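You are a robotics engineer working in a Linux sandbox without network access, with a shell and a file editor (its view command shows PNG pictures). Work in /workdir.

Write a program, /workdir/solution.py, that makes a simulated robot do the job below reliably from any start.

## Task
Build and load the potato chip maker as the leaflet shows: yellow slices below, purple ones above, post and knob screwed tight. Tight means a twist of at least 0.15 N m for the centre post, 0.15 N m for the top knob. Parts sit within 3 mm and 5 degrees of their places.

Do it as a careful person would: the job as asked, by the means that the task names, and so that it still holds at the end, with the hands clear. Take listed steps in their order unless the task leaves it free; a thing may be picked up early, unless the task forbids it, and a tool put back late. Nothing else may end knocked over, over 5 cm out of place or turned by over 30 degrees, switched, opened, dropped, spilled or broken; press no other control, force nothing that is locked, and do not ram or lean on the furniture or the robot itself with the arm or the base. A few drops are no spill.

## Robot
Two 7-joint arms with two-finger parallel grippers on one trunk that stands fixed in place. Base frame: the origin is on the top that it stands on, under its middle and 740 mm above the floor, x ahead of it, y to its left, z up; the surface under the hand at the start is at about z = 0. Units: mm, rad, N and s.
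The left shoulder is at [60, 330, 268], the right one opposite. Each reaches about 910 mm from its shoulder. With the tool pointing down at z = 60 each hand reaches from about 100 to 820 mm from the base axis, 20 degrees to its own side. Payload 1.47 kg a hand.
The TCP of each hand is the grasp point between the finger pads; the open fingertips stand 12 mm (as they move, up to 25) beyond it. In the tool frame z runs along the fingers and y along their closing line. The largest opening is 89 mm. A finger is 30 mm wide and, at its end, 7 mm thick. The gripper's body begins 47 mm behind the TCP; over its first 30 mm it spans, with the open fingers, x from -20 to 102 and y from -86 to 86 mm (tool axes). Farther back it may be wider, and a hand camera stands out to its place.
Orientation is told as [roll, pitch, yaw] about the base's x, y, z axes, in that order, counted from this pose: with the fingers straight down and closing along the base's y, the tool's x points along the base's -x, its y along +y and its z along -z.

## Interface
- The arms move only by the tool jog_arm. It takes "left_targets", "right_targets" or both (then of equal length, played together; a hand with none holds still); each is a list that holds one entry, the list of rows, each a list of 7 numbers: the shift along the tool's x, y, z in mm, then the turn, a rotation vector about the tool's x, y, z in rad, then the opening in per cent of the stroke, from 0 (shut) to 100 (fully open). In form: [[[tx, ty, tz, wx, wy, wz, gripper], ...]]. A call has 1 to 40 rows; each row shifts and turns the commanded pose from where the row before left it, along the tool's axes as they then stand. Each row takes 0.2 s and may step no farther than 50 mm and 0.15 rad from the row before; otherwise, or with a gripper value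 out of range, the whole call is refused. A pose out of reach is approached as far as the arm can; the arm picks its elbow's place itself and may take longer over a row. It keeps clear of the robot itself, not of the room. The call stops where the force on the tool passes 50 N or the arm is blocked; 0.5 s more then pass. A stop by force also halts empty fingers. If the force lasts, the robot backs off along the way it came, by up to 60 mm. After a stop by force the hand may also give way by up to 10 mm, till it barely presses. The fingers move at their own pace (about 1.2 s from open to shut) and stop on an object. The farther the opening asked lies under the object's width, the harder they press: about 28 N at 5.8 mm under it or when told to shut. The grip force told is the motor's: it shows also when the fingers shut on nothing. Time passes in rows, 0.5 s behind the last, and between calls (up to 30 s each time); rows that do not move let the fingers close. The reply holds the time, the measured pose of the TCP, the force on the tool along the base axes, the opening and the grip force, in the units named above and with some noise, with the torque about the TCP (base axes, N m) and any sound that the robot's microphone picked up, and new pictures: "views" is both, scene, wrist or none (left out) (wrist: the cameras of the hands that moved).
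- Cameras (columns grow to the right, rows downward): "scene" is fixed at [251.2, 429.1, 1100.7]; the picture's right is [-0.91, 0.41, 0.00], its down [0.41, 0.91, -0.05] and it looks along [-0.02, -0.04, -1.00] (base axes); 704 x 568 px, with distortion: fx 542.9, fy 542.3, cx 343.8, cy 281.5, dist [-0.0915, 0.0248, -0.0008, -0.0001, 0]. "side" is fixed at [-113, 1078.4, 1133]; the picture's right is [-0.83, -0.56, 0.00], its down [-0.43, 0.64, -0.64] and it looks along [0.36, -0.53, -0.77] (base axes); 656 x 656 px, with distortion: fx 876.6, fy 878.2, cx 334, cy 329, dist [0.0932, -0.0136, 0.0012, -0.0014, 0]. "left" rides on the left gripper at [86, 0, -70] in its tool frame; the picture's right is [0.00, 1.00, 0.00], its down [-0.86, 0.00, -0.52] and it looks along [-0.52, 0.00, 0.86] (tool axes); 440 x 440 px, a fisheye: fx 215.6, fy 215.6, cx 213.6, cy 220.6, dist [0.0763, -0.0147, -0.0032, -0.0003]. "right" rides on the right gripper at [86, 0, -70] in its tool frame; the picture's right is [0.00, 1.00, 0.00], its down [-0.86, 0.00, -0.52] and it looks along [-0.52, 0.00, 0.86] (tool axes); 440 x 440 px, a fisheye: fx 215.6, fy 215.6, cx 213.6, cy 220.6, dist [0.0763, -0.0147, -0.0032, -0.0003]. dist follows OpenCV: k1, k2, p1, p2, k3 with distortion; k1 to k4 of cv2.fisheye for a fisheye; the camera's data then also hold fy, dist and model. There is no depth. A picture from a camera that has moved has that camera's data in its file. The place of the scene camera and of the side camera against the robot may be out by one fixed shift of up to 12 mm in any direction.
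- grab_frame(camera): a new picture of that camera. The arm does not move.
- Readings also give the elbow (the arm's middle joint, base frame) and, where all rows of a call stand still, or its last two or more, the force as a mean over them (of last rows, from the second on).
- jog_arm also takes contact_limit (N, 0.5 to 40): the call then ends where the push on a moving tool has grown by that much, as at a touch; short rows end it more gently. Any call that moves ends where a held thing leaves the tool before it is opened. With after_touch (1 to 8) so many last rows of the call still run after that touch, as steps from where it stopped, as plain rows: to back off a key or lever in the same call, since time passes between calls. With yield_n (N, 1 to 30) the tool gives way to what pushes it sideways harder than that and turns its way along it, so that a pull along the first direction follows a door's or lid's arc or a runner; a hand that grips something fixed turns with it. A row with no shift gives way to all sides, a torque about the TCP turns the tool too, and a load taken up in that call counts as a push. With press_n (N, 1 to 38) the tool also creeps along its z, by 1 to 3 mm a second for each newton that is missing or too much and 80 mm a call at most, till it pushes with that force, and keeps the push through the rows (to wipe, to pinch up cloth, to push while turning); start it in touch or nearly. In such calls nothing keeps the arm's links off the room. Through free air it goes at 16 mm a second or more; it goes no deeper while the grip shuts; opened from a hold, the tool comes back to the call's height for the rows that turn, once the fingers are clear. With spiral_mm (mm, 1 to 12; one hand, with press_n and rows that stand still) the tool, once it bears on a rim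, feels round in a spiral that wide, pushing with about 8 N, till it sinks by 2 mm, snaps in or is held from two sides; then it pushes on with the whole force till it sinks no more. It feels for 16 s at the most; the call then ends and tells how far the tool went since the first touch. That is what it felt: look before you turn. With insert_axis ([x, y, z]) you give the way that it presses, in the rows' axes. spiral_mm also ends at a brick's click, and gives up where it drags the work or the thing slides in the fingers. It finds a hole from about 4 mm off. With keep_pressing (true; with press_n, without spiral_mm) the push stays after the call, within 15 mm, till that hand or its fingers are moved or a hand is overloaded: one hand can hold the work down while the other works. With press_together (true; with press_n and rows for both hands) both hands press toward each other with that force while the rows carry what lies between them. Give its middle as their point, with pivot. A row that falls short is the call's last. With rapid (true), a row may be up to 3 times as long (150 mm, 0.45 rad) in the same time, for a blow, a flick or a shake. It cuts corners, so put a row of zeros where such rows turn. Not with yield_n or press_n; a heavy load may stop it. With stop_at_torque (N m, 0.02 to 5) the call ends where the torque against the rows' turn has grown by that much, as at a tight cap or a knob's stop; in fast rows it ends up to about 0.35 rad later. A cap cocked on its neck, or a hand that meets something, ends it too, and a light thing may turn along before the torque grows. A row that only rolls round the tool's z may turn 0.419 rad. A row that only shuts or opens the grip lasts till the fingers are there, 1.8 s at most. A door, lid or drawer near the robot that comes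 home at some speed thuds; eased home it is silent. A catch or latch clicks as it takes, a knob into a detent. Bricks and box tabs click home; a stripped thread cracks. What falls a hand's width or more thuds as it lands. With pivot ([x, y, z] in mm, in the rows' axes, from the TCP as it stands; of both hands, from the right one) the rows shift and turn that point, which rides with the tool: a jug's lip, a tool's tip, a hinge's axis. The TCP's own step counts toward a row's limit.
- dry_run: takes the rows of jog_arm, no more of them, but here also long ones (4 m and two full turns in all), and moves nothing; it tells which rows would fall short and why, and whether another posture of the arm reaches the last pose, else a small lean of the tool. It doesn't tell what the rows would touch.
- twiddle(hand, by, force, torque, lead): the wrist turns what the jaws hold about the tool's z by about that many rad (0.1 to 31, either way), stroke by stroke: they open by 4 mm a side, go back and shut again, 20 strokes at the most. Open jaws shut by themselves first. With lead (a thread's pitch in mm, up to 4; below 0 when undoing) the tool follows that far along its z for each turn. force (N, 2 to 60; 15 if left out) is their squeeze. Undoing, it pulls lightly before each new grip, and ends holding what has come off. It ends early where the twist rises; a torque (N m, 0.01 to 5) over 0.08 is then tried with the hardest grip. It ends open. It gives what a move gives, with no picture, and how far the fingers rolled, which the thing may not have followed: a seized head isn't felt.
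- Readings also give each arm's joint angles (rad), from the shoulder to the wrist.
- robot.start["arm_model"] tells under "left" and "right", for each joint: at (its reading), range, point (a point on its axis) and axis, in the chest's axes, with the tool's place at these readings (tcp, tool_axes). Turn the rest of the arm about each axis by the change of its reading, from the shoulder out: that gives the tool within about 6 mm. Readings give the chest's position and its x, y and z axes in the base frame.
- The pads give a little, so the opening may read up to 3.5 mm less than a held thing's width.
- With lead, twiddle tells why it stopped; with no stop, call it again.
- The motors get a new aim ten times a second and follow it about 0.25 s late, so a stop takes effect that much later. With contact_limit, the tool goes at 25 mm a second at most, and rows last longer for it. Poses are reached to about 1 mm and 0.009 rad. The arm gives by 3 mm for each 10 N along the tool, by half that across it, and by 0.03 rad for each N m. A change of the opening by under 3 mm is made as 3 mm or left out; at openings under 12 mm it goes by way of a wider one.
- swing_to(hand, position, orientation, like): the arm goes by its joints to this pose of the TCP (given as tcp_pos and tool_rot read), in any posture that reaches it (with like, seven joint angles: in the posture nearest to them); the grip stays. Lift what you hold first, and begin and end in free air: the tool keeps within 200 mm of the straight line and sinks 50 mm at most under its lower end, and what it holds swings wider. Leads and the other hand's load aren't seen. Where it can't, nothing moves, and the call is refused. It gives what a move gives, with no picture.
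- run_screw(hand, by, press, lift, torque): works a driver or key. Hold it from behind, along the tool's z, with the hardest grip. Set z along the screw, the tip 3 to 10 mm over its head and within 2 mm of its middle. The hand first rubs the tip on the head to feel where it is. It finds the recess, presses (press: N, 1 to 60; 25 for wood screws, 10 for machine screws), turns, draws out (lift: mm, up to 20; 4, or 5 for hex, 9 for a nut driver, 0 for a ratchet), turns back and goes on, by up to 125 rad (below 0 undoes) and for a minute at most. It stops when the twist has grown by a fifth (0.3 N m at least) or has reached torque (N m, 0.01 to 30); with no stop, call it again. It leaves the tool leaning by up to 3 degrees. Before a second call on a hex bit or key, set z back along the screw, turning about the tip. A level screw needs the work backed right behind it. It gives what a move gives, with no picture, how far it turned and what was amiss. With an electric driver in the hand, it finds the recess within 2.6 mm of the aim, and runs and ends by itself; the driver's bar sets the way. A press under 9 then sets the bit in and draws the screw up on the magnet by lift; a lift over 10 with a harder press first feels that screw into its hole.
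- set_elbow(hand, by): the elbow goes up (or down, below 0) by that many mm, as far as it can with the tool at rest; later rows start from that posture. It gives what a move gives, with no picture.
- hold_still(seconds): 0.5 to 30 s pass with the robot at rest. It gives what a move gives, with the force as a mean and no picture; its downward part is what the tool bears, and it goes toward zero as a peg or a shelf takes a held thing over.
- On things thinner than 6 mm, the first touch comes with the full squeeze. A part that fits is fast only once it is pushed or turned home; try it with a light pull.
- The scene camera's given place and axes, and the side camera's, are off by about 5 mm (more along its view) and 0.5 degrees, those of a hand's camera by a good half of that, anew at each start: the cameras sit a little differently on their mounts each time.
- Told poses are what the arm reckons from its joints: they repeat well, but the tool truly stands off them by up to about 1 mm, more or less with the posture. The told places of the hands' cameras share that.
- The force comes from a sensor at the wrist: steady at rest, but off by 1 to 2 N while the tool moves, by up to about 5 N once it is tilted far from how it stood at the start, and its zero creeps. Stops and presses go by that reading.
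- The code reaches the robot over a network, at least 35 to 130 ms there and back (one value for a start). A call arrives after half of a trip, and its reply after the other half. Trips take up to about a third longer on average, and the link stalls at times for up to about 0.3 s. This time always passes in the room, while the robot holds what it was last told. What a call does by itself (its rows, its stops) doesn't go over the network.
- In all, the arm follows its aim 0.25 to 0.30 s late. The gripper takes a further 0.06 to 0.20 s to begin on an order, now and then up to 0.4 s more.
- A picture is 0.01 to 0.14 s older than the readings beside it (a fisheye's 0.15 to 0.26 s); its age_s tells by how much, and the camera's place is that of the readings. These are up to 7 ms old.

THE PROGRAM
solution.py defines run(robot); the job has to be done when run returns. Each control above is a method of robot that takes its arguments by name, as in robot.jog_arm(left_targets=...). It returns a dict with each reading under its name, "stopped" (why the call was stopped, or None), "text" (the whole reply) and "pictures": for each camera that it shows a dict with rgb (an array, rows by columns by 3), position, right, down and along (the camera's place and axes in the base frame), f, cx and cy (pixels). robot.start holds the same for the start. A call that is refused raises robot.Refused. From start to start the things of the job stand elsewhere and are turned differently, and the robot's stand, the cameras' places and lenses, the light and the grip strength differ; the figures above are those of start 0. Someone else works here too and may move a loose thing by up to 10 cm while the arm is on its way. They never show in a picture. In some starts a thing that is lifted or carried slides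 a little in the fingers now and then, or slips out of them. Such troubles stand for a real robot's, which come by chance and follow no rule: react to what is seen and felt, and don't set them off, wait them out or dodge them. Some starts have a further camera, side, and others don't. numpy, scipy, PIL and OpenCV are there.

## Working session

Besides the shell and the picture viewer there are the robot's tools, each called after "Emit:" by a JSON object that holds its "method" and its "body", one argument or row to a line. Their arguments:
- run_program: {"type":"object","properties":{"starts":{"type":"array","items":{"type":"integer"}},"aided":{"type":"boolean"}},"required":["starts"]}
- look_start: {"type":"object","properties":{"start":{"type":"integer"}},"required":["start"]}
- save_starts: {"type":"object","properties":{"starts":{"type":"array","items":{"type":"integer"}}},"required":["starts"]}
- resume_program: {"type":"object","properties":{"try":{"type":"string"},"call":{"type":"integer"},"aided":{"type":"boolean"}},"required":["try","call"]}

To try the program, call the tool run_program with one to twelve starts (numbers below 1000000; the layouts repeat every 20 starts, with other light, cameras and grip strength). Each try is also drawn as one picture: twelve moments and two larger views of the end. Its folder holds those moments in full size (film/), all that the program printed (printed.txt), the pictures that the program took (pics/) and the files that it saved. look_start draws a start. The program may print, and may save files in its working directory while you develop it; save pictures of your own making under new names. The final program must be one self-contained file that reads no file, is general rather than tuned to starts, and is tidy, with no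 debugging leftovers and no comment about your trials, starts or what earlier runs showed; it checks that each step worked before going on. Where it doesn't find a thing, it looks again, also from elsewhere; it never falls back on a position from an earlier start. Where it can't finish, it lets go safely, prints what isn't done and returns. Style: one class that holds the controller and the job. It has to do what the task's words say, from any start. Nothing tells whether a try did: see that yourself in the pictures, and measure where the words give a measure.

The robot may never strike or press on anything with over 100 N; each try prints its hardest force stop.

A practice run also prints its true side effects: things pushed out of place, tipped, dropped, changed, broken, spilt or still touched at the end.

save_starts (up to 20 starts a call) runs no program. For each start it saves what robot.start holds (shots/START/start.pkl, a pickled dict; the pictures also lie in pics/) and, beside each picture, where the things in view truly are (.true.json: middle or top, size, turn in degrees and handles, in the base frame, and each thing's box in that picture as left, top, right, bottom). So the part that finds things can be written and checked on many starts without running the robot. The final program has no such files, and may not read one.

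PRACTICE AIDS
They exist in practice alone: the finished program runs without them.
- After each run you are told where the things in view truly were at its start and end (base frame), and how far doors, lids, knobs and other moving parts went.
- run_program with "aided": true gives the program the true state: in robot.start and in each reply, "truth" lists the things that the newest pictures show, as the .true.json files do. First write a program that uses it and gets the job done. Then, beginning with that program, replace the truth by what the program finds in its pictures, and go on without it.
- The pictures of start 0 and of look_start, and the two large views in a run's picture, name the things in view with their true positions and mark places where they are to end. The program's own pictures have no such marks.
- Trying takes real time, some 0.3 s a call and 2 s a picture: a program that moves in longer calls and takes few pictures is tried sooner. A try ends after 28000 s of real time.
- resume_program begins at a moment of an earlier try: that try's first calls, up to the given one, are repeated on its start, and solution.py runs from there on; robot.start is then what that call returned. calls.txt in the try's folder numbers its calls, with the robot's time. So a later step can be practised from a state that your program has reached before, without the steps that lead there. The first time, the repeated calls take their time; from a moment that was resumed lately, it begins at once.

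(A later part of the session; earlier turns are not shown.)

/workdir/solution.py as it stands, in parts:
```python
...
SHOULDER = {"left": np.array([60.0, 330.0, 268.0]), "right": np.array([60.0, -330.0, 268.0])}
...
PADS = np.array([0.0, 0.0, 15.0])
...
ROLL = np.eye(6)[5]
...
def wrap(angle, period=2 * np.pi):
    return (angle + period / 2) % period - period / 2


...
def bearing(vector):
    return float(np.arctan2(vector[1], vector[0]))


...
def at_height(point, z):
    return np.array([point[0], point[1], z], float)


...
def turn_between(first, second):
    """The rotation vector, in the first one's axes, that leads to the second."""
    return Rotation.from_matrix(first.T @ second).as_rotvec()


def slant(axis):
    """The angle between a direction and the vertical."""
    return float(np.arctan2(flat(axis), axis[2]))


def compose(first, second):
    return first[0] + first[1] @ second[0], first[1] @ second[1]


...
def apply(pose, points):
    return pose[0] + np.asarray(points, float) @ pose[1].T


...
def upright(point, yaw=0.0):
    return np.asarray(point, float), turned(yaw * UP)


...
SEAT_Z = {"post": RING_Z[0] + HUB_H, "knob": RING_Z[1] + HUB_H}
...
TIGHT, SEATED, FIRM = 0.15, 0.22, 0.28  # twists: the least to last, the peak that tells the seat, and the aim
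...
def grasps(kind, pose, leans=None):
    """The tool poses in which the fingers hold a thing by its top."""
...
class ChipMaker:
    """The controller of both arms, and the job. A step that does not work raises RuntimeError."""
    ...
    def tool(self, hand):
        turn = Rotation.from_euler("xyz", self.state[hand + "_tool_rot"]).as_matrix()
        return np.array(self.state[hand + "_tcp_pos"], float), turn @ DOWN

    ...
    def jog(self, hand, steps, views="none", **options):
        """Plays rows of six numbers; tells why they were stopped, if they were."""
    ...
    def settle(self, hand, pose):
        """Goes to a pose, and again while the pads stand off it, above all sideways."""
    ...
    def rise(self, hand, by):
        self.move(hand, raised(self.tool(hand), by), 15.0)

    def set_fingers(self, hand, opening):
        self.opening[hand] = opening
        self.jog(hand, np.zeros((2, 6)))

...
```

Emit:
{"method": "resume_program", "body": {
  "try": "095_start919",
  "call": 322,
  "aided": true
}}

```text
start 919: the program ran to its end; ended at 648 s after 140 calls; force stops 0; side effects: none; picture: runs/104_start919/film.png
truly, at the start (base frame, mm): drip dish middle [324.0, 249.0, 21.0], turned 168.0 degrees; slotted ring middle [233.0, -208.0, 13.0], turned -94.0 degrees; yellow potato slice middle [232.0, 548.0, 28.0], turned -84.0 degrees; yellow potato slice middle [275.0, 553.0, 28.0], turned -84.0 degrees; yellow potato slice middle [319.0, 557.0, 28.0], turned -84.0 degrees; yellow potato slice middle [363.0, 562.0, 28.0], turned -84.0 degrees; yellow potato slice middle [407.0, 566.0, 28.0], turned -84.0 degrees; yellow potato slice middle [450.0, 571.0, 28.0], turned -84.0 degrees; slotted ring middle [390.0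, -129.0, 13.0], turned -94.0 degrees; purple potato slice middle [223.0, 628.0, 28.0], turned -84.0 degrees; purple potato slice middle [267.0, 632.0, 28.0], turned -84.0 degrees; purple potato slice middle [311.0, 637.0, 28.0], turned -84.0 degrees; purple potato slice middle [355.0, 641.0, 28.0], turned -84.0 degrees; purple potato slice middle [399.0, 646.0, 28.0], turned -84.0 degrees; purple potato slice middle [442.0, 650.0, 28.0], turned -84.0 degrees; centre post middle [395.0, -260.0, 49.0], turned 86.0 degrees
truly, at the end (base frame, mm): drip dish middle [328.0, 241.0, 21.0], turned 128.0 degrees; slotted ring middle [328.0, 242.0, 95.0], turned -78.0 degrees; yellow potato slice middle [335.0, 190.0, 35.0], turned 94.0 degrees; yellow potato slice middle [375.0, 222.0, 35.0], turned 154.0 degrees; yellow potato slice middle [285.0, 214.0, 35.0], turned 36.0 degrees; yellow potato slice middle [368.0, 272.0, 35.0], turned -146.0 degrees; yellow potato slice middle [283.0, 259.0, 35.0], turned 156.0 degrees; yellow potato slice middle [321.0, 290.0, 35.0], turned 96.0 degrees; slotted ring middle [328.0, 241.0, 19.0], turned -85.0 degrees; purple potato slice middle [223.0, 628.0, 28.0], turned -84.0 degrees; purple potato slice middle [267.0, 632.0, 28.0], turned -84.0 degrees; purple potato slice middle [311.0, 637.0, 28.0], turned -84.0 degrees; purple potato slice middle [355.0, 641.0, 28.0], turned -84.0 degrees; purple potato slice middle [398.0, 646.0, 28.0], turned -84.0 degrees; purple potato slice middle [442.0, 650.0, 28.0], turned -84.0 degrees; top knob middle [328.0, 241.0, 120.0], turned -17.0 degrees
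] []
      eased [328.2 247.3 134.9] [ 2.1 -2.1  3.1] [0.14, 0.21, 0.05] [] []
      eased [328.2 247.3 134.9] [ 2.  -1.6  2.3] [0.1, 0.18, 0.05] [] []
      opened [326.5 247.7 132.9] [ 0.  -0.2 -0.5] [0.0, 0.01, 0.0] [12, 11, 12, 11, 12] [((325.0, 237.0), (158.0, 0))]
(1.6, -1) rolled [317.5 253.  133. ] [-7.3 -3.6  4.7] [0.03, 0.01, 0.01] [12, 11, 11, 2, 12] [((317.0, 255.0), (162.0, 1))]
      eased [316.3 253.4 132.5] [-3.9  0.   2.5] [-0.03, -0.18, -0.01] [] []
      eased [315.6 253.3 132.1] [ 2.9 -0.4  0.6] [-0.04, -0.21, -0.03] [] []
      eased [315.6 253.3 132.1] [ 2.7 -0.5  0.5] [-0.02, -0.23, -0.03] [] []
      eased [315.  253.6 132.4] [ 2.5 -0.6  0.6] [-0.03, -0.26, 0.01] [] []
      opened [313.9 254.  131.1] [-0.3 -0.1 -0.3] [0.0, -0.03, 0.0] [12, 11, 12, 4, 12] [((316.0, 255.0), (162.0, 0))]
(-1.6, 1) rolled [331.3 246.9 134.6] [5.9 1.6 3.7] [0.0, 0.09, 0.01] [11, 12, 12, 10, 12] [((332.0, 243.0), (152.0, 1))]
      eased [332.2 246.9 134. ] [4.7 1.2 2.2] [0.01, 0.13, 0.01] [] []
      eased [333.4 246.4 133.2] [3.4 1.6 2.8] [-0.03, 0.39, -0.01] [] []
      eased [333.7 246.6 133. ] [0.4 3.3 3.7] [-0.06, 0.25, -0.02] [] []
      eased [333.8 246.6 133. ] [-2.3  0.9  4.4] [-0.08, 0.3, 0.0] [] []
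      opened [333.5 246.7 130.8] [-0.1 -0.1 -0.2] [-0.01, -0.01, -0.01] [12, 11, 12, 10, 12] [((333.0, 242.0), (151.0, 0))]
(2, 0) rolled [317.4 252.8 132.8] [-7.2 -1.1  4.1] [0.08, -0.01, 0.04] [13, 10, 11, 12, 11, 11] [((316.0, 257.0), (143.0, 1))]
      eased [315.7 252.9 131.8] [-3.  -0.9  0. ] [0.08, -0.37, -0.01] [] []
      eased [315.4 253.  131.6] [-1.  -0.6 -2.9] [0.05, -0.37, -0.02] [] []
      eased [314.9 253.2 131.3] [ 1.6 -0.6 -5.4] [0.06, -0.42, -0.04] [] []
      eased [314.7 253.2 131.2] [ 1.5 -0.5 -5.2] [0.04, -0.46, -0.04] [] []
      opened [313.4 252.9 131.1] [-0.4 -0.3  0. ] [0.02, -0.03, 0.0] [12, 11, 12, 11, 12] [((315.0, 257.0), (143.0, 0))]
(-2, 0) rolled [329.1 247.1 135.2] [ 6.5 -1.5  2.5] [-0.01, 0.14, 0.03] [11, 12, 12, 11, 12, 11, 12, 12, 11] [((329.0, 241.0), (128.0, 1)), ((328.0, 241.0), (128.0, 1))]
      eased [329.  246.8 133.5] [ 3.9 -0.7  2.5] [0.05, 0.29, 0.01] [] []
      eased [329.5 247.1 132.9] [ 1.5 -1.   2.7] [-0.01, 0.3, 0.02] [] []
      eased [329.5 247.1 132.9] [-0.6 -1.5  4.5] [-0.04, 0.33, 0.01] [] []
      eased [329.6 247.  132.9] [-4.8 -0.7  6.2] [-0.05, 0.25, -0.01] [] []
      opened [329.6 247.  132.9] [-0.2 -0.4 -0.3] [0.03, -0.01, -0.01] [12, 11, 12, 11, 12] [((328.0, 241.0), (128.0, 0))]
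```

```bash
cd /workdir && cp dev/final_v6.py solution.py; cat $(ls -d runs/*_start919 | tail -1)/printed.txt
```

```text
(1.2, 0) rolled [321.7 249.8 139.8] [-5.  -2.2  4.1] [0.02, -0.09, 0.03] [8, 11, 8, 9, 8, 8] [((322.0, 251.0), (167.0, 0))]
      eased [321.6 249.8 139.8] [-2.   0.1  3.2] [0.02, -0.06, 0.01] [] []
      opened [322.3 250.5 138.6] [-0.3 -0.4 -0.1] [0.04, -0.03, 0.01] [8, 11, 8, 9, 8, 8] [((322.0, 251.0), (167.0, 0))]
(-1.2, 0) rolled [321.9 249.7 137.7] [-2.6  2.3  0.8] [-0.04, -0.12, 0.02] [8, 11, 8, 9, 8] [((321.0, 248.0), (169.0, 0))]
      eased [322.  249.6 137.8] [-2.6  2.3  1. ] [-0.03, -0.13, 0.02] [] []
      eased [321.7 249.7 137.7] [-1.7  0.  -0.2] [-0.03, -0.15, 0.02] [] []
      opened [322.1 249.7 137.9] [-0.3 -0.4 -0.1] [0.03, -0.03, 0.01] [8, 11, 8, 9, 8] [((321.0, 248.0), (169.0, 0))]
(1.2, 1) rolled [323.9 249.9 138.2] [-0.8 -2.5  2.5] [-0.07, 0.16, 0.02] [12, 12, 11, 8, 11, 8] [((326.0, 254.0), (174.0, 0))]
      eased [323.9 249.9 138.2] [-0.9 -2.2  2.8] [-0.09, 0.17, 0.03] [] []
      eased [323.9 249.8 138.2] [-0.8  0.   3.1] [-0.05, 0.15, 0.01] [] []
      opened [323.9 249.8 138.2] [-0.3 -0.5  0. ] [0.05, -0.03, -0.01] [12, 12, 11, 8, 11, 8] [((326.0, 254.0), (174.0, 0))]
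(-1.2, -1) rolled [324.5 248.4 138.8] [ 4.  -1.7  0.9] [0.0, -0.17, 0.06] [12, 12, 11, 12, 11, 12] [((323.0, 243.0), (176.0, 0))]
      eased [324.5 248.4 138.8] [ 4.2 -1.4  1. ] [-0.01, -0.13, 0.05] [] []
      eased [324.6 248.3 138.8] [0.5 0.6 3.2] [0.01, -0.17, 0.03] [] []
      opened [323.2 248.3 136.6] [-0.2 -0.2  0. ] [0.02, -0.02, 0.0] [12, 12, 11, 12, 11, 12] [((323.0, 243.0), (176.0, 0))]
(1.6, 0) rolled [322.1 252.2 138.4] [-5.7  0.5  2.8] [0.02, 0.07, 0.07] [12, 12, 11, 11, 12, 12] [((324.0, 260.0), (174.0, 0))]
      eased [321.9 252.2 138.3] [-5.   0.2  2. ] [-0.02, 0.01, 0.06] [] []
      eased [321.1 252.3 138. ] [-2.3 -0.3  0. ] [0.01, -0.04, 0.03] [] []
      eased [321.1 252.3 138. ] [-2.7 -0.1 -0.1] [0.01, -0.02, 0.03] [] []
      eased [321.1 252.3 138. ] [-2.9 -0.1 -0.2] [0.0, -0.05, 0.03] [] []
      opened [321.1 252.3 137.9] [-0.2 -0.3 -0.3] [0.03, -0.02, 0.0] [12, 12, 11, 12, 11, 12] [((323.0, 260.0), (174.0, 0))]
(-1.6, 0) rolled [326.6 247.8 135.7] [5.4 2.9 2.1] [0.03, -0.07, 0.02] [11, 12, 12, 11, 12] [((325.0, 237.0), (158.0, 1))]
      eased [327.1 247.5 135.5] [4.5 0.7 2.4] [0.05, 0.05, 0.04] [] []
      eased [327.8 247.5 135.2] [ 2.4 -2.1  3.3] [0.16, 0.14, 0.05] [] []
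      eased [328.2 247.3 134.9] [ 2.1 -2.1  3.1] [0.14, 0.21, 0.05] [] []
      eased [328.2 247.3 134.9] [ 2.  -1.6  2.3] [0.1, 0.18, 0.05] [] []
      opened [326.5 247.7 132.9] [ 0.  -0.2 -0.5] [0.0, 0.01, 0.0] [12, 11, 12, 11, 12] [((325.0, 237.0), (158.0, 0))]
(1.6, -1) rolled [317.5 253.  133. ] [-7.3 -3.6  4.7] [0.03, 0.01, 0.01] [12, 11, 11, 2, 12] [((317.0, 255.0), (162.0, 1))]
      eased [316.3 253.4 132.5] [-3.9  0.   2.5] [-0.03, -0.18, -0.01] [] []
      eased [315.6 253.3 132.1] [ 2.9 -0.4  0.6] [-0.04, -0.21, -0.03] [] []
      eased [315.6 253.3 132.1] [ 2.7 -0.5  0.5] [-0.02, -0.23, -0.03] [] []
      eased [315.  253.6 132.4] [ 2.5 -0.6  0.6] [-0.03, -0.26, 0.01] [] []
      opened [313.9 254.  131.1] [-0.3 -0.1 -0.3] [0.0, -0.03, 0.0] [12, 11, 12, 4, 12] [((316.0, 255.0), (162.0, 0))]
(-1.6, 1) rolled [331.3 246.9 134.6] [5.9 1.6 3.7] [0.0, 0.09, 0.01] [11, 12, 12, 10, 12] [((332.0, 243.0), (152.0, 1))]
      eased [332.2 246.9 134. ] [4.7 1.2 2.2] [0.01, 0.13, 0.01] [] []
      eased [333.4 246.4 133.2] [3.4 1.6 2.8] [-0.03, 0.39, -0.01] [] []
      eased [333.7 246.6 133. ] [0.4 3.3 3.7] [-0.06, 0.25, -0.02] [] []
      eased [333.8 246.6 133. ] [-2.3  0.9  4.4] [-0.08, 0.3, 0.0] [] []
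      opened [333.5 246.7 130.8] [-0.1 -0.1 -0.2] [-0.01, -0.01, -0.01] [12, 11, 12, 10, 12] [((333.0, 242.0), (151.0, 0))]
(2, 0) rolled [317.4 252.8 132.8] [-7.2 -1.1  4.1] [0.08, -0.01, 0.04] [13, 10, 11, 12, 11, 11] [((316.0, 257.0), (143.0, 1))]
      eased [315.7 252.9 131.8] [-3.  -0.9  0. ] [0.08, -0.37, -0.01] [] []
      eased [315.4 253.  131.6] [-1.  -0.6 -2.9] [0.05, -0.37, -0.02] [] []
      eased [314.9 253.2 131.3] [ 1.6 -0.6 -5.4] [0.06, -0.42, -0.04] [] []
      eased [314.7 253.2 131.2] [ 1.5 -0.5 -5.2] [0.04, -0.46, -0.04] [] []
      opened [313.4 252.9 131.1] [-0.4 -0.3  0. ] [0.02, -0.03, 0.0] [12, 11, 12, 11, 12] [((315.0, 257.0), (143.0, 0))]
(-2, 0) rolled [329.1 247.1 135.2] [ 6.5 -1.5  2.5] [-0.01, 0.14, 0.03] [11, 12, 12, 11, 12, 11, 12, 12, 11] [((329.0, 241.0), (128.0, 1)), ((328.0, 241.0), (128.0, 1))]
      eased [329.  246.8 133.5] [ 3.9 -0.7  2.5] [0.05, 0.29, 0.01] [] []
      eased [329.5 247.1 132.9] [ 1.5 -1.   2.7] [-0.01, 0.3, 0.02] [] []
      eased [329.5 247.1 132.9] [-0.6 -1.5  4.5] [-0.04, 0.33, 0.01] [] []
      eased [329.6 247.  132.9] [-4.8 -0.7  6.2] [-0.05, 0.25, -0.01] [] []
      opened [329.6 247.  132.9] [-0.2 -0.4 -0.3] [0.03, -0.01, -0.01] [12, 11, 12, 11, 12] [((328.0, 241.0), (128.0, 0))]
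```

```bash
cd /workdir && cat > dev/x_tip3.py <<'EOF'


def run(robot):
    np.set_printoptions(suppress=True, precision=1, linewidth=250)
    job = ChipMaker(robot); hand = "left"
    job.opening[hand] = 37.6
    force = lambda: np.array(job.state[hand + "_contact_force"])
    out = open('out.txt', 'w')
    def report(tag, look=True):
        seen = {}
        for camera in ('side', 'right') * look:
            for t in robot.grab_frame(camera=camera)['truth']: seen[t['name'][:6], tuple(t['centre'])] = t['yaw'], t['tilt']
        d = job.state
        print(tag, np.array(d[hand + "_tcp_pos"]), force(), d[hand + "_moment"], [v[1] for k, v in seen.items() if k[0] == 'yellow'], [(k[1][:2], v) for k, v in seen.items() if k[0] == 'drip d'][:1], [(k[1][2], v[0]) for k, v in seen.items() if k[0] in ('top kn', 'slotte') and k[1][2] > 80], file=out)
    yaw = bearing(np.array([323.0, 250, 0]) - SHOULDER[hand]) - np.pi / 2
    middle, gap = np.array([322.8, 249.8, 0]), 7.5
    for n, off in enumerate([(1.2, 0), (0, 0), (-1.2, 0), (0, 0), (1.2, 1), (0, 0), (-1.2, -1), (0, 0), (1.6, 0), (0, 0)]):
        pose = grasps("knob", upright(at_height(middle, SEAT_Z["knob"] + gap), yaw))[0]
        job.settle(hand, compose(pose, upright([*off, 0]))); zero = force()
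        job.set_fingers(hand, 0.0); before = job.tool(hand)
        job.jog(hand, np.outer([0] * WAIT + [np.pi / 20] * 20, ROLL), stop_at_torque=SEATED, **OPT); report(f'{off} rolled')
        gap -= 0.625
        middle = (apply(before, PADS) + apply(job.tool(hand), PADS)) / 2
        job.set_fingers(hand, 37.6)
        job.jog(hand, [[0, 0, -8, 0, 0, 0]] + [ROLL * -np.pi / 8] * 8)
    report('end')
    job.rise(hand, 50)
EOF
(cat dev/final_v6.py dev/x_tip3.py; echo 'WAIT,OPT=4,dict(press_n=12)') > solution.py
```

```text
(no output)
```

Emit:
{"method": "resume_program", "body": {
  "try": "095_start919",
  "call": 322,
  "aided": true
}}

```text
start 919: the program ran to its end; ended at 624 s after 85 calls; force stops 0; side effects: none; picture: runs/105_start919/film.png
truly, at the start (base frame, mm): drip dish middle [324.0, 249.0, 21.0], turned 168.0 degrees; slotted ring middle [233.0, -208.0, 13.0], turned -94.0 degrees; yellow potato slice middle [232.0, 548.0, 28.0], turned -84.0 degrees; yellow potato slice middle [275.0, 553.0, 28.0], turned -84.0 degrees; yellow potato slice middle [319.0, 557.0, 28.0], turned -84.0 degrees; yellow potato slice middle [363.0, 562.0, 28.0], turned -84.0 degrees; yellow potato slice middle [407.0, 566.0, 28.0], turned -84.0 degrees; yellow potato slice middle [450.0, 571.0, 28.0], turned -84.0 degrees; slotted ring middle [390.0, -129.0, 13.0], turned -94.0 degrees; purple potato slice middle [223.0, 628.0, 28.0], turned -84.0 degrees; purple potato slice middle [267.0, 632.0, 28.0], turned -84.0 degrees; purple potato slice middle [311.0, 637.0, 28.0], turned -84.0 degrees; purple potato slice middle [355.0, 641.0, 28.0], turned -84.0 degrees; purple potato slice middle [399.0, 646.0, 28.0], turned -84.0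 degrees; purple potato slice middle [442.0, 650.0, 28.0], turned -84.0 degrees; centre post middle [395.0, -260.0, 49.0], turned 86.0 degrees
truly, at the end (base frame, mm): drip dish middle [324.0, 250.0, 21.0], turned 167.0 degrees; slotted ring middle [324.0, 251.0, 95.0], turned -40.0 degrees; yellow potato slice middle [360.0, 213.0, 35.0], turned 134.0 degrees; yellow potato slice middle [311.0, 201.0, 35.0], turned 74.0 degrees; yellow potato slice middle [339.0, 299.0, 35.0], turned -106.0 degrees; yellow potato slice middle [278.0, 239.0, 35.0], turned -166.0 degrees; yellow potato slice middle [291.0, 285.0, 35.0], turned 134.0 degrees; slotted ring middle [324.0, 250.0, 19.0], turned -46.0 degrees; purple potato slice middle [223.0, 628.0, 28.0], turned -84.0 degrees; purple potato slice middle [267.0, 632.0, 28.0], turned -84.0 degrees; purple potato slice middle [311.0, 637.0, 28.0], turned -84.0 degrees; purple potato slice middle [355.0, 641.0, 28.0], turned -84.0 degrees; purple potato slice middle [398.0, 646.0, 28.0], turned -84.0 degrees; purple potato slice middle [442.0, 650.0, 28.0], turned -84.0 degrees; top knob middle [324.0, 250.0, 119.0], turned -100.0 degrees; chip maker leaflet middle [586.0, 234.0, 133.0], turned -91.0 degrees
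```

```bash
cd /workdir && cat $(ls -d runs/*_start919 | tail -1)/out.txt; (cat dev/final_v6.py dev/x_tip3.py; echo 'WAIT,OPT=0,dict(press_n=3)') > solution.py
```

```text
(1.2, 0) rolled [322.3 248.2 139.8] [-9.3 -7.1 12.5] [-0.2, 0.05, 0.02] [8, 8, 8, 8, 8] [((323.0, 250.0), (168.0, 0))] [(95.0, -39.0), (124.0, 84.0)]
(0, 0) rolled [322.6 249.3 139.5] [-7.6  2.3 11.9] [0.08, 0.09, 0.02] [8, 8, 8, 8, 8] [((323.0, 250.0), (168.0, 0))] [(95.0, -39.0), (123.0, -96.0)]
(-1.2, 0) rolled [323.7 250.9 139.2] [-3.1  9.  11.3] [0.13, 0.09, 0.02] [8, 8, 7, 7, 8, 8] [((324.0, 250.0), (168.0, 0))] [(95.0, -40.0), (123.0, 83.0)]
(0, 0) rolled [323.5 249.9 138.6] [-1.5  0.9  8.5] [-0.12, -0.06, 0.03] [8, 8, 8, 8, 8] [((324.0, 250.0), (168.0, 0))] [(95.0, -40.0), (122.0, -97.0)]
(1.2, 1) rolled [323.9 249.5 137.7] [-8.9 -1.2 10.7] [0.03, 0.04, 0.02] [8, 8, 8, 8, 8] [((324.0, 250.0), (168.0, 0))] [(95.0, -40.0), (122.0, 83.0)]
(0, 0) rolled [323.9 250.  137.2] [-4.6  2.9 11.1] [0.08, 0.09, 0.03] [8, 8, 8, 8, 8] [((324.0, 250.0), (168.0, 0))] [(95.0, -40.0), (121.0, -98.0)]
(-1.2, -1) rolled [324.1 250.5 136.1] [-2.   6.3 10.2] [0.04, 0.1, 0.01] [8, 8, 8, 8, 8] [((324.0, 250.0), (168.0, 0))] [(95.0, -40.0), (120.0, 82.0)]
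(0, 0) rolled [324.1 250.2 135.6] [-5.4  6.4  9.9] [0.12, 0.09, 0.01] [8, 8, 8, 8, 8] [((324.0, 250.0), (168.0, 0))] [(95.0, -40.0), (120.0, -99.0)]
(1.6, 0) rolled [323.1 248.4 135.2] [-8.9 -8.1 11.7] [-0.17, -0.03, 0.02] [8, 8, 8, 8, 8, 8, 8] [((324.0, 250.0), (167.0, 0))] [(95.0, -40.0), (119.0, 81.0)]
(0, 0) rolled [323.8 250.5 133.7] [-6.8  2.8 12.2] [0.03, 0.05, 0.03] [8, 8, 8, 8, 8] [((324.0, 250.0), (167.0, 0))] [(95.0, -40.0), (119.0, -100.0)]
end [323.7 250.8 137.1] [ 0.1 -0.7 -0.1] [0.08, 0.04, 0.0] [8, 8, 8, 8, 8] [((324.0, 250.0), (167.0, 0))] [(95.0, -40.0), (119.0, -100.0)]
```

Emit:
{"method": "resume_program", "body": {
  "try": "095_start919",
  "call": 322,
  "aided": true
}}

```text
start 919: the program ran to its end; ended at 622 s after 92 calls; force stops 0; side effects: none; picture: runs/106_start919/film.png
truly, at the start (base frame, mm): drip dish middle [324.0, 249.0, 21.0], turned 168.0 degrees; slotted ring middle [233.0, -208.0, 13.0], turned -94.0 degrees; yellow potato slice middle [232.0, 548.0, 28.0], turned -84.0 degrees; yellow potato slice middle [275.0, 553.0, 28.0], turned -84.0 degrees; yellow potato slice middle [319.0, 557.0, 28.0], turned -84.0 degrees; yellow potato slice middle [363.0, 562.0, 28.0], turned -84.0 degrees; yellow potato slice middle [407.0, 566.0, 28.0], turned -84.0 degrees; yellow potato slice middle [450.0, 571.0, 28.0], turned -84.0 degrees; slotted ring middle [390.0, -129.0, 13.0], turned -94.0 degrees; purple potato slice middle [223.0, 628.0, 28.0], turned -84.0 degrees; purple potato slice middle [267.0, 632.0, 28.0], turned -84.0 degrees; purple potato slice middle [311.0, 637.0, 28.0], turned -84.0 degrees; purple potato slice middle [355.0, 641.0, 28.0], turned -84.0 degrees; purple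 potato slice middle [399.0, 646.0, 28.0], turned -84.0 degrees; purple potato slice middle [442.0, 650.0, 28.0], turned -84.0 degrees; centre post middle [395.0, -260.0, 49.0], turned 86.0 degrees
truly, at the end (base frame, mm): drip dish middle [325.0, 250.0, 21.0], turned 163.0 degrees; slotted ring middle [325.0, 250.0, 95.0], turned -44.0 degrees; yellow potato slice middle [340.0, 298.0, 35.0], turned -111.0 degrees; yellow potato slice middle [278.0, 241.0, 35.0], turned -170.0 degrees; yellow potato slice middle [292.0, 285.0, 35.0], turned 131.0 degrees; slotted ring middle [325.0, 250.0, 19.0], turned -50.0 degrees; purple potato slice middle [223.0, 628.0, 28.0], turned -84.0 degrees; purple potato slice middle [267.0, 632.0, 28.0], turned -84.0 degrees; purple potato slice middle [311.0, 637.0, 28.0], turned -84.0 degrees; purple potato slice middle [355.0, 641.0, 28.0], turned -84.0 degrees; purple potato slice middle [398.0, 646.0, 28.0], turned -84.0 degrees; purple potato slice middle [442.0, 650.0, 28.0], turned -84.0 degrees; top knob middle [325.0, 250.0, 119.0], turned -97.0 degrees; chip maker leaflet middle [586.0, 234.0, 133.0], turned -91.0 degrees; slice rack middle [337.0, 597.0, 9.0], turned -84.0 degrees
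```

```bash
cd /workdir && cat $(ls -d runs/*_start919 | tail -1)/out.txt; (cat dev/final_v6.py dev/x_tip3.py; echo 'WAIT,OPT=4,dict(press_n=9,yield_n=2)') > solution.py
```

```text
(1.2, 0) rolled [321.7 249.8 139.8] [-5.  -2.2  4.1] [0.02, -0.09, 0.03] [8, 11, 8, 9, 8, 8] [((322.0, 251.0), (167.0, 0))] [(95.0, -40.0), (124.0, 84.0)]
(0, 0) rolled [324.6 249.7 139.7] [3.6 0.  2.6] [0.05, 0.06, 0.02] [9, 12, 12, 9, 12] [((325.0, 249.0), (164.0, 0))] [(95.0, -43.0), (123.0, -96.0)]
(-1.2, 0) rolled [324.4 248.8 138.7] [ 3.3 -0.6  4.1] [0.03, 0.22, 0.03] [9, 11, 12, 9, 12] [((325.0, 249.0), (164.0, 0))] [(95.0, -43.0), (123.0, 83.0)]
(0, 0) rolled [324.7 248.6 137.6] [ 0.8 -3.   1.7] [0.01, 0.03, 0.03] [9, 11, 12, 9, 12] [((325.0, 249.0), (164.0, 0))] [(95.0, -43.0), (122.0, -97.0)]
(1.2, 1) rolled [324.8 249.3 136.2] [-5.4 -1.8  1.5] [-0.13, 0.07, 0.02] [12, 11, 12, 8, 12] [((325.0, 251.0), (162.0, 0))] [(95.0, -45.0), (122.0, 83.0), (95.0, -45.0)]
(0, 0) rolled [325.4 250.8 137.3] [-1.8  4.8  2.3] [0.08, -0.03, 0.01] [12, 11, 12, 8, 12] [((325.0, 250.0), (162.0, 0))] [(95.0, -45.0), (121.0, -97.0)]
(-1.2, -1) rolled [324.1 250.2 135.6] [-0.2  4.4  3. ] [0.07, -0.09, 0.01] [11, 12, 7, 12, 12] [((324.0, 249.0), (163.0, 0))] [(95.0, -44.0), (120.0, 83.0)]
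(0, 0) rolled [324.6 249.4 135.4] [-5.5  1.4  4.4] [0.02, -0.02, 0.02] [12, 11, 12, 8, 12] [((324.0, 250.0), (163.0, 0))] [(95.0, -45.0), (120.0, -97.0)]
(1.6, 0) rolled [324.5 249.8 136. ] [-2.9 -4.5  2.8] [0.02, -0.04, 0.02] [11, 12, 8, 11, 11] [((325.0, 250.0), (163.0, 0))] [(95.0, -44.0), (119.0, 82.0)]
(0, 0) rolled [324.5 249.5 134.2] [-0.2  0.1  0.3] [0.04, -0.05, 0.03] [12, 11, 12, 8, 12] [((325.0, 250.0), (163.0, 0))] [(95.0, -44.0), (119.0, -97.0)]
end [324.7 250.4 141.6] [-0.2 -0.3 -0.2] [0.03, -0.02, 0.0] [12, 11, 12, 8, 12] [((325.0, 250.0), (163.0, 0))] [(95.0, -44.0), (119.0, -97.0)]
```

Emit:
{"method": "resume_program", "body": {
  "try": "095_start919",
  "call": 322,
  "aided": true
}}

```text
start 919: the program ran to its end; ended at 624 s after 85 calls; force stops 0; side effects: none; picture: runs/107_start919/film.png
truly, at the start (base frame, mm): drip dish middle [324.0, 249.0, 21.0], turned 168.0 degrees; slotted ring middle [233.0, -208.0, 13.0], turned -94.0 degrees; yellow potato slice middle [232.0, 548.0, 28.0], turned -84.0 degrees; yellow potato slice middle [275.0, 553.0, 28.0], turned -84.0 degrees; yellow potato slice middle [319.0, 557.0, 28.0], turned -84.0 degrees; yellow potato slice middle [363.0, 562.0, 28.0], turned -84.0 degrees; yellow potato slice middle [407.0, 566.0, 28.0], turned -84.0 degrees; yellow potato slice middle [450.0, 571.0, 28.0], turned -84.0 degrees; slotted ring middle [390.0, -129.0, 13.0], turned -94.0 degrees; purple potato slice middle [223.0, 628.0, 28.0], turned -84.0 degrees; purple potato slice middle [267.0, 632.0, 28.0], turned -84.0 degrees; purple potato slice middle [311.0, 637.0, 28.0], turned -84.0 degrees; purple potato slice middle [355.0, 641.0, 28.0], turned -84.0 degrees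; purple potato slice middle [399.0, 646.0, 28.0], turned -84.0 degrees; purple potato slice middle [442.0, 650.0, 28.0], turned -84.0 degrees; centre post middle [395.0, -260.0, 49.0], turned 86.0 degrees
truly, at the end (base frame, mm): drip dish middle [323.0, 250.0, 21.0], turned 168.0 degrees; slotted ring middle [323.0, 250.0, 95.0], turned -39.0 degrees; yellow potato slice middle [359.0, 213.0, 35.0], turned 135.0 degrees; yellow potato slice middle [311.0, 199.0, 35.0], turned 75.0 degrees; yellow potato slice middle [336.0, 298.0, 35.0], turned -105.0 degrees; yellow potato slice middle [277.0, 237.0, 35.0], turned -165.0 degrees; yellow potato slice middle [289.0, 284.0, 35.0], turned 135.0 degrees; slotted ring middle [323.0, 249.0, 19.0], turned -45.0 degrees; purple potato slice middle [223.0, 628.0, 28.0], turned -84.0 degrees; purple potato slice middle [267.0, 632.0, 28.0], turned -84.0 degrees; purple potato slice middle [311.0, 637.0, 28.0], turned -84.0 degrees; purple potato slice middle [355.0, 641.0, 28.0], turned -84.0 degrees; purple potato slice middle [398.0, 646.0, 28.0], turned -84.0 degrees; purple potato slice middle [442.0, 650.0, 28.0], turned -84.0 degrees; top knob middle [323.0, 250.0, 119.0], turned -99.0 degrees; chip maker leaflet middle [586.0, 234.0, 133.0], turned -91.0 degrees
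```

```bash
cd /workdir && cp dev/final_v6.py solution.py; cat $(ls -d runs/*_start919 | tail -1)/out.txt
```

```text
(1.2, 0) rolled [322.1 248.  139.8] [-0.6 -1.7  7.4] [-0.16, -0.01, 0.01] [8, 8, 8, 7, 8] [((323.0, 250.0), (168.0, 0))] [(95.0, -39.0), (124.0, 84.0)]
(0, 0) rolled [322.4 249.4 139.8] [-1.6 -0.9  8.9] [-0.11, 0.05, 0.02] [8, 8, 8, 7, 8] [((323.0, 250.0), (168.0, 0))] [(95.0, -39.0), (123.0, -97.0)]
(-1.2, 0) rolled [322.7 250.9 138.7] [ 1.   2.2 10.2] [0.11, 0.16, 0.02] [8, 8, 8, 8, 8] [((323.0, 250.0), (168.0, 0))] [(95.0, -39.0), (123.0, 83.0)]
(0, 0) rolled [322.6 249.7 139.1] [-0.8 -1.   9. ] [-0.1, 0.09, 0.02] [8, 8, 8, 8, 8] [((323.0, 250.0), (168.0, 0))] [(95.0, -39.0), (122.0, -97.0)]
(1.2, 1) rolled [322.3 248.6 137.2] [-2.9 -2.   9. ] [-0.12, 0.03, 0.03] [8, 8, 8, 8, 8] [((323.0, 250.0), (168.0, 0))] [(95.0, -39.0), (121.0, 83.0)]
(0, 0) rolled [322.5 249.4 136.8] [-2.4 -1.4  8.8] [0.02, -0.1, 0.03] [8, 8, 8, 8, 8] [((323.0, 250.0), (168.0, 0))] [(95.0, -39.0), (121.0, -98.0)]
(-1.2, -1) rolled [322.9 250.8 136.4] [3.1 1.8 7.3] [-0.04, 0.09, 0.04] [8, 8, 8, 8, 8] [((323.0, 250.0), (168.0, 0))] [(95.0, -39.0), (120.0, 82.0)]
(0, 0) rolled [322.4 249.2 135.9] [-1.2  0.6  8.3] [0.1, 0.08, 0.03] [8, 8, 8, 8, 8] [((323.0, 250.0), (168.0, 0))] [(95.0, -39.0), (120.0, -98.0)]
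(1.6, 0) rolled [322.1 247.7 135.3] [-3.  -3.2  7.8] [-0.12, 0.02, 0.02] [8, 8, 8, 8, 8] [((323.0, 250.0), (168.0, 0))] [(95.0, -39.0), (119.0, 82.0)]
(0, 0) rolled [322.6 249.7 134.7] [1.4 0.  8.3] [0.09, 0.16, 0.02] [8, 8, 8, 8, 8] [((323.0, 250.0), (168.0, 0))] [(95.0, -39.0), (119.0, -99.0)]
end [319.9 250.4 137.4] [-0.6 -0.3 -0.1] [0.04, -0.04, 0.0] [8, 8, 8, 8, 8] [((323.0, 250.0), (168.0, 0))] [(95.0, -39.0), (119.0, -99.0)]
```

```bash
cd /workdir && python3 - <<'EOF'
s=open('dev/x_tip3.py').read()
s=s.replace('''        job.set_fingers(hand, 37.6)
        job.jog(hand, [[0, 0, -8, 0, 0, 0]] + [ROLL * -np.pi / 8] * 8)''','''        t = lambda: f"{apply(job.tool(hand), PADS)} lean {np.degrees(slant(-job.tool(hand)[1][:, 2])):.1f} F {force()}"
        print('    before', apply(before, PADS), 'after', t(), 'rolled', round(wrap(turn_between(before[1], job.tool(hand)[1])[2] - 2) + 2, 2), job.state['stopped'], file=out)
        job.set_fingers(hand, 37.6); print('    opened', t(), file=out)
        job.jog(hand, [[0, 0, -8, 0, 0, 0]] + [ROLL * -np.pi / 8] * 8); print('    back', t(), file=out)''')
s=s.replace("[(1.2, 0), (0, 0), (-1.2, 0), (0, 0), (1.2, 1), (0, 0), (-1.2, -1), (0, 0), (1.6, 0), (0, 0)]","[(-1.2, 0), (0, 0), (2, 0), (0, 0), (-2, 1), (0, 0), (0, -2), (0, 0), (1.6, 0), (0, 0), (0, 0), (0, 0), (0, 0)]")
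open('dev/x_tip4.py','w').write(s)
EOF
(cat dev/final_v6.py dev/x_tip4.py; echo 'WAIT,OPT=4,dict(press_n=9,yield_n=2)') > solution.py
```

```text
(no output)
```

Emit:
{"method": "resume_program", "body": {
  "try": "095_start919",
  "call": 322,
  "aided": true
}}

```text
start 919: the program crashed; ended at 653 s after 104 calls; force stops 0; side effects: none; picture: runs/108_start919/film.png
truly, at the start (base frame, mm): drip dish middle [324.0, 249.0, 21.0], turned 168.0 degrees; slotted ring middle [233.0, -208.0, 13.0], turned -94.0 degrees; yellow potato slice middle [232.0, 548.0, 28.0], turned -84.0 degrees; yellow potato slice middle [275.0, 553.0, 28.0], turned -84.0 degrees; yellow potato slice middle [319.0, 557.0, 28.0], turned -84.0 degrees; yellow potato slice middle [363.0, 562.0, 28.0], turned -84.0 degrees; yellow potato slice middle [407.0, 566.0, 28.0], turned -84.0 degrees; yellow potato slice middle [450.0, 571.0, 28.0], turned -84.0 degrees; slotted ring middle [390.0, -129.0, 13.0], turned -94.0 degrees; purple potato slice middle [223.0, 628.0, 28.0], turned -84.0 degrees; purple potato slice middle [267.0, 632.0, 28.0], turned -84.0 degrees; purple potato slice middle [311.0, 637.0, 28.0], turned -84.0 degrees; purple potato slice middle [355.0, 641.0, 28.0], turned -84.0 degrees; purple potato slice middle [399.0, 646.0, 28.0], turned -84.0 degrees; purple potato slice middle [442.0, 650.0, 28.0], turned -84.0 degrees; centre post middle [395.0, -260.0, 49.0], turned 86.0 degrees
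truly, at the end (base frame, mm): drip dish middle [323.0, 250.0, 21.0], turned 168.0 degrees; slotted ring middle [323.0, 250.0, 95.0], turned -36.0 degrees; yellow potato slice middle [359.0, 214.0, 35.0], turned 135.0 degrees; yellow potato slice middle [311.0, 199.0, 35.0], turned 75.0 degrees; yellow potato slice middle [336.0, 299.0, 35.0], turned -105.0 degrees; yellow potato slice middle [277.0, 237.0, 35.0], turned -165.0 degrees; yellow potato slice middle [289.0, 284.0, 35.0], turned 135.0 degrees; slotted ring middle [323.0, 249.0, 19.0], turned -45.0 degrees; purple potato slice middle [223.0, 628.0, 28.0], turned -84.0 degrees; purple potato slice middle [267.0, 632.0, 28.0], turned -84.0 degrees; purple potato slice middle [311.0, 637.0, 28.0], turned -84.0 degrees; purple potato slice middle [355.0, 641.0, 28.0], turned -84.0 degrees; purple potato slice middle [398.0, 646.0, 28.0], turned -84.0 degrees; purple potato slice middle [442.0, 650.0, 28.0], turned -84.0 degrees; top knob middle [323.0, 250.0, 118.0], turned 72.0 degrees; chip maker leaflet middle [586.0, 234.0, 133.0], turned -91.0 degrees
Traceback (most recent call last):
  File "solution.py", line 1727, in run
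    job.rise(hand, 50)
    ~~~~~~~~^^^^^^^^^^
  File "solution.py", line 867, in rise
    self.move(hand, raised(self.tool(hand), by), 15.0)
    ~~~~~~~~~^^^^^^^^^^^^^^^^^^^^^^^^^^^^^^^^^^^^^^^^^
  File "solution.py", line 841, in move
    raise RuntimeError(f"the {hand} arm fell short")
RuntimeError: the left arm fell short
```

```bash
cd /workdir && cat $(ls -d runs/*_start919 | tail -1)/out.txt; (cat dev/final_v6.py dev/x_tip4.py; echo 'WAIT,OPT=4,dict(press_n=10)') > solution.py
```

```text
(-1.2, 0) rolled [322.6 250.2 139.7] [ 0.9 -0.3  8.4] [-0.02, -0.09, 0.03] [8, 8, 8, 7, 8] [((323.0, 250.0), (168.0, 0))] [(95.0, -39.0), (124.0, 84.0)]
    before [322.3 248.8 125.5] after [322.6 250.2 124.7] lean 0.1 F [ 0.9 -0.3  8.4] rolled 3.14 None
    opened [322.6 250.3 124.7] lean 0.1 F [-0.2 -0.3 -0.2]
    back [319.7 250.4 127.3] lean 0.3 F [-0.2 -0.6 -0.3]
(0, 0) rolled [322.3 249.  139.7] [-1.8 -1.6  9.3] [-0.14, 0.03, 0.03] [8, 8, 8, 7, 8] [((323.0, 250.0), (168.0, 0))] [(95.0, -39.0), (123.0, -97.0)]
    before [322.5 249.9 125.2] after [322.3 249.  124.7] lean 0.1 F [-1.8 -1.6  9.3] rolled 3.15 None
    opened [322.2 249.  124.7] lean 0.1 F [-0.2 -0.1 -0.4]
    back [320.2 249.7 128.2] lean 0.3 F [-0.2 -0.5  0.1]
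(2, 0) rolled [321.9 247.5 138.4] [-2.7 -1.5  9.5] [-0.09, 0.05, 0.02] [8, 8, 8, 8, 8] [((323.0, 250.0), (168.0, 0))] [(95.0, -39.0), (123.0, 83.0)]
    before [323.1 251.3 124.2] after [321.9 247.5 123.4] lean 0.1 F [-2.7 -1.5  9.5] rolled 3.14 None
    opened [321.9 247.5 123.4] lean 0.2 F [-0.1 -0.4 -0.2]
    back [320.  248.6 126.5] lean 0.4 F [-0.2 -0.1 -0.3]
(0, 0) rolled [322.5 249.6 138.7] [-0.6  1.1 10.3] [-0.03, 0.07, 0.03] [8, 8, 8, 8, 8] [((323.0, 250.0), (168.0, 0))] [(95.0, -39.0), (122.0, -97.0)]
    before [322.5 248.9 124.4] after [322.6 249.6 123.7] lean 0.3 F [-0.6  1.1 10.3] rolled 3.13 None
    opened [322.6 249.6 123.7] lean 0.2 F [-0.5 -0.3  0. ]
    back [319.5 250.8 126.4] lean 0.3 F [-0.7 -0.1 -0.1]
(-2, 1) rolled [323.  251.9 136.5] [ 3.9 -0.6  7.8] [-0.02, 0.21, 0.03] [8, 8, 8, 8, 8] [((323.0, 250.0), (168.0, 0))] [(95.0, -39.0), (121.0, 83.0)]
    before [322.1 247.3 122.4] after [323.1 251.9 121.5] lean 0.4 F [ 3.9 -0.6  7.8] rolled 3.13 None
    opened [323.3 251.9 121.5] lean 0.3 F [-0.3 -0.5 -0.1]
    back [318.5 252.3 123.5] lean 0.3 F [-0.6 -0.5 -0.3]
(0, 0) rolled [322.7 249.3 136.6] [-1.5 -1.8  9. ] [-0.13, 0.03, 0.03] [8, 8, 8, 8, 8] [((323.0, 250.0), (168.0, 0))] [(95.0, -39.0), (121.0, -94.0)]
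    before [322.7 249.6 122.5] after [322.6 249.3 121.6] lean 0.3 F [-1.5 -1.8  9. ] rolled 3.14 None
    opened [322.6 249.4 121.6] lean 0.4 F [-0.4 -0.4 -0.3]
    back [320.9 249.7 125.5] lean 0.5 F [-0.5 -0.7  0.1]
(0, -2) rolled [322.6 249.2 136.2] [-1.9 -2.   9. ] [-0.09, 0.07, 0.03] [8, 8, 8, 8, 8] [((323.0, 250.0), (168.0, 0))] [(95.0, -39.0), (120.0, 86.0)]
    before [322.  250.  122.3] after [322.6 249.1 121.2] lean 0.3 F [-1.9 -2.   9. ] rolled 3.14 None
    opened [322.5 249.1 121.2] lean 0.3 F [-0.2 -0.4 -0.2]
    back [320.2 250.  124.8] lean 0.3 F [-0.1 -0.6 -0.5]
(0, 0) rolled [322.6 249.5 135.3] [-1.3 -0.8  9.4] [-0.12, 0.07, 0.02] [8, 8, 8, 8, 8] [((323.0, 250.0), (168.0, 0))] [(95.0, -39.0), (120.0, -94.0)]
    before [322.5 249.7 120.9] after [322.6 249.5 120.3] lean 0.0 F [-1.3 -0.8  9.4] rolled 3.14 None
    opened [322.6 249.5 120.3] lean 0.2 F [-0.3 -0.2 -0.1]
    back [320.4 250.3 123.8] lean 0.3 F [-0.2 -0.3 -0.6]
(1.6, 0) rolled [322.2 247.7 134.9] [-4.8 -4.9 10. ] [0.05, -0.05, 0.02] [8, 8, 8, 8, 8] [((323.0, 250.0), (168.0, 0))] [(95.0, -39.0), (119.0, 85.0)]
    before [323.5 252.  120.8] after [322.1 247.5 119.9] lean 0.9 F [-4.8 -4.9 10. ] rolled 3.14 None
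    opened [321.9 247.5 119.9] lean 0.9 F [-0.2 -0.1  0. ]
    back [320.6 248.7 123. ] lean 1.1 F [-0.2 -0.3 -0.1]
(0, 0) rolled [322.6 249.3 133.9] [-0.4  0.   8.4] [-0.01, 0.04, 0.01] [8, 8, 8, 8, 8] [((323.0, 250.0), (168.0, 0))] [(95.0, -39.0), (119.0, -94.0)]
    before [322.8 249.9 119.6] after [322.6 249.2 118.9] lean 0.3 F [-0.4  0.   8.4] rolled 3.14 None
    opened [322.6 249.2 118.9] lean 0.3 F [-0.3 -0.4 -0.3]
    back [319.5 250.4 121.4] lean 0.7 F [-0.3 -0.4 -0.6]
(0, 0) rolled [322.6 249.7 134.1] [-1.2 -0.1  8.5] [0.0, -0.2, 0.16] [8, 8, 8, 8, 8] [((323.0, 250.0), (168.0, 0))] [(95.0, -39.0), (118.0, 86.0)]
    before [322.4 249.2 119.7] after [322.6 249.7 119.1] lean 0.0 F [-1.2 -0.1  8.5] rolled 3.13 None
    opened [322.6 249.7 119.1] lean 0.1 F [-0.3 -0.6  0.1]
    back [320.1 250.3 122.3] lean 0.4 F [-0.2 -0.3 -0.1]
(0, 0) rolled [322.3 249.2 133.5] [-0.7  0.2  0.6] [-0.05, 0.02, -0.07] [8, 8, 8, 8, 8] [((323.0, 250.0), (168.0, 0))] [(95.0, -35.0), (118.0, 78.0)]
    before [322.4 249.1 118.5] after [322.3 249.2 118.5] lean 0.1 F [-0.7  0.2  0.6] rolled 0.13 stopped in row 7 (left hand): the torque grew by the amount asked; the commanded pose is now the measured one
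    opened [322.3 249.2 118.5] lean 0.2 F [-0.5  0.  -0.2]
    back [322.4 249.4 126. ] lean 0.2 F [-0.2 -0.3 -0.2]
(0, 0) rolled [322.3 249.  133.5] [-1.5 -0.8  0.1] [0.04, -0.12, -0.09] [8, 8, 8, 8, 8] [((323.0, 250.0), (168.0, 0))] [(95.0, -36.0), (118.0, 72.0)]
    before [322.5 249.2 118.7] after [322.3 249.  118.5] lean 0.2 F [-1.5 -0.8  0.1] rolled 0.12 stopped in row 7 (left hand): the torque grew by the amount asked; the commanded pose is now the measured one
    opened [322.3 248.9 118.4] lean 0.2 F [-0.6 -0.5 -0.3]
    back [322.4 249.8 127. ] lean 0.4 F [-0.5 -0.3  0. ]
end [322.4 249.7 142. ] [-0.5 -0.3  0. ] [0.02, -0.07, -0.02] [8, 8, 8, 8, 8] [((323.0, 250.0), (168.0, 0))] [(95.0, -36.0), (118.0, 72.0)]
```

Emit:
{"method": "resume_program", "body": {
  "try": "095_start919",
  "call": 322,
  "aided": true
}}

```text
start 919: the program crashed; ended at 659 s after 112 calls; force stops 0; side effects: none; picture: runs/109_start919/film.png
truly, at the start (base frame, mm): drip dish middle [324.0, 249.0, 21.0], turned 168.0 degrees; slotted ring middle [233.0, -208.0, 13.0], turned -94.0 degrees; yellow potato slice middle [232.0, 548.0, 28.0], turned -84.0 degrees; yellow potato slice middle [275.0, 553.0, 28.0], turned -84.0 degrees; yellow potato slice middle [319.0, 557.0, 28.0], turned -84.0 degrees; yellow potato slice middle [363.0, 562.0, 28.0], turned -84.0 degrees; yellow potato slice middle [407.0, 566.0, 28.0], turned -84.0 degrees; yellow potato slice middle [450.0, 571.0, 28.0], turned -84.0 degrees; slotted ring middle [390.0, -129.0, 13.0], turned -94.0 degrees; purple potato slice middle [223.0, 628.0, 28.0], turned -84.0 degrees; purple potato slice middle [267.0, 632.0, 28.0], turned -84.0 degrees; purple potato slice middle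 [311.0, 637.0, 28.0], turned -84.0 degrees; purple potato slice middle [355.0, 641.0, 28.0], turned -84.0 degrees; purple potato slice middle [399.0, 646.0, 28.0], turned -84.0 degrees; purple potato slice middle [442.0, 650.0, 28.0], turned -84.0 degrees; centre post middle [395.0, -260.0, 49.0], turned 86.0 degrees
truly, at the end (base frame, mm): drip dish middle [324.0, 251.0, 21.0], turned 165.0 degrees; slotted ring middle [323.0, 250.0, 95.0], turned -40.0 degrees; yellow potato slice middle [359.0, 212.0, 35.0], turned 132.0 degrees; yellow potato slice middle [342.0, 298.0, 35.0], turned -107.0 degrees; yellow potato slice middle [277.0, 242.0, 35.0], turned -169.0 degrees; yellow potato slice middle [292.0, 287.0, 35.0], turned 132.0 degrees; slotted ring middle [324.0, 250.0, 19.0], turned -48.0 degrees; purple potato slice middle [223.0, 628.0, 28.0], turned -84.0 degrees; purple potato slice middle [267.0, 632.0, 28.0], turned -84.0 degrees; purple potato slice middle [311.0, 637.0, 28.0], turned -84.0 degrees; purple potato slice middle [355.0, 641.0, 28.0], turned -84.0 degrees; purple potato slice middle [398.0, 646.0, 28.0], turned -84.0 degrees; purple potato slice middle [442.0, 650.0, 28.0], turned -84.0 degrees; top knob middle [324.0, 251.0, 118.0], turned 67.0 degrees; chip maker leaflet middle [586.0, 234.0, 133.0], turned -91.0 degrees; slice rack middle [337.0, 597.0, 9.0], turned -84.0 degrees
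Traceback (most recent call last):
  File "solution.py", line 1727, in run
    job.rise(hand, 50)
    ~~~~~~~~^^^^^^^^^^
  File "solution.py", line 867, in rise
    self.move(hand, raised(self.tool(hand), by), 15.0)
    ~~~~~~~~~^^^^^^^^^^^^^^^^^^^^^^^^^^^^^^^^^^^^^^^^^
  File "solution.py", line 841, in move
    raise RuntimeError(f"the {hand} arm fell short")
RuntimeError: the left arm fell short
```

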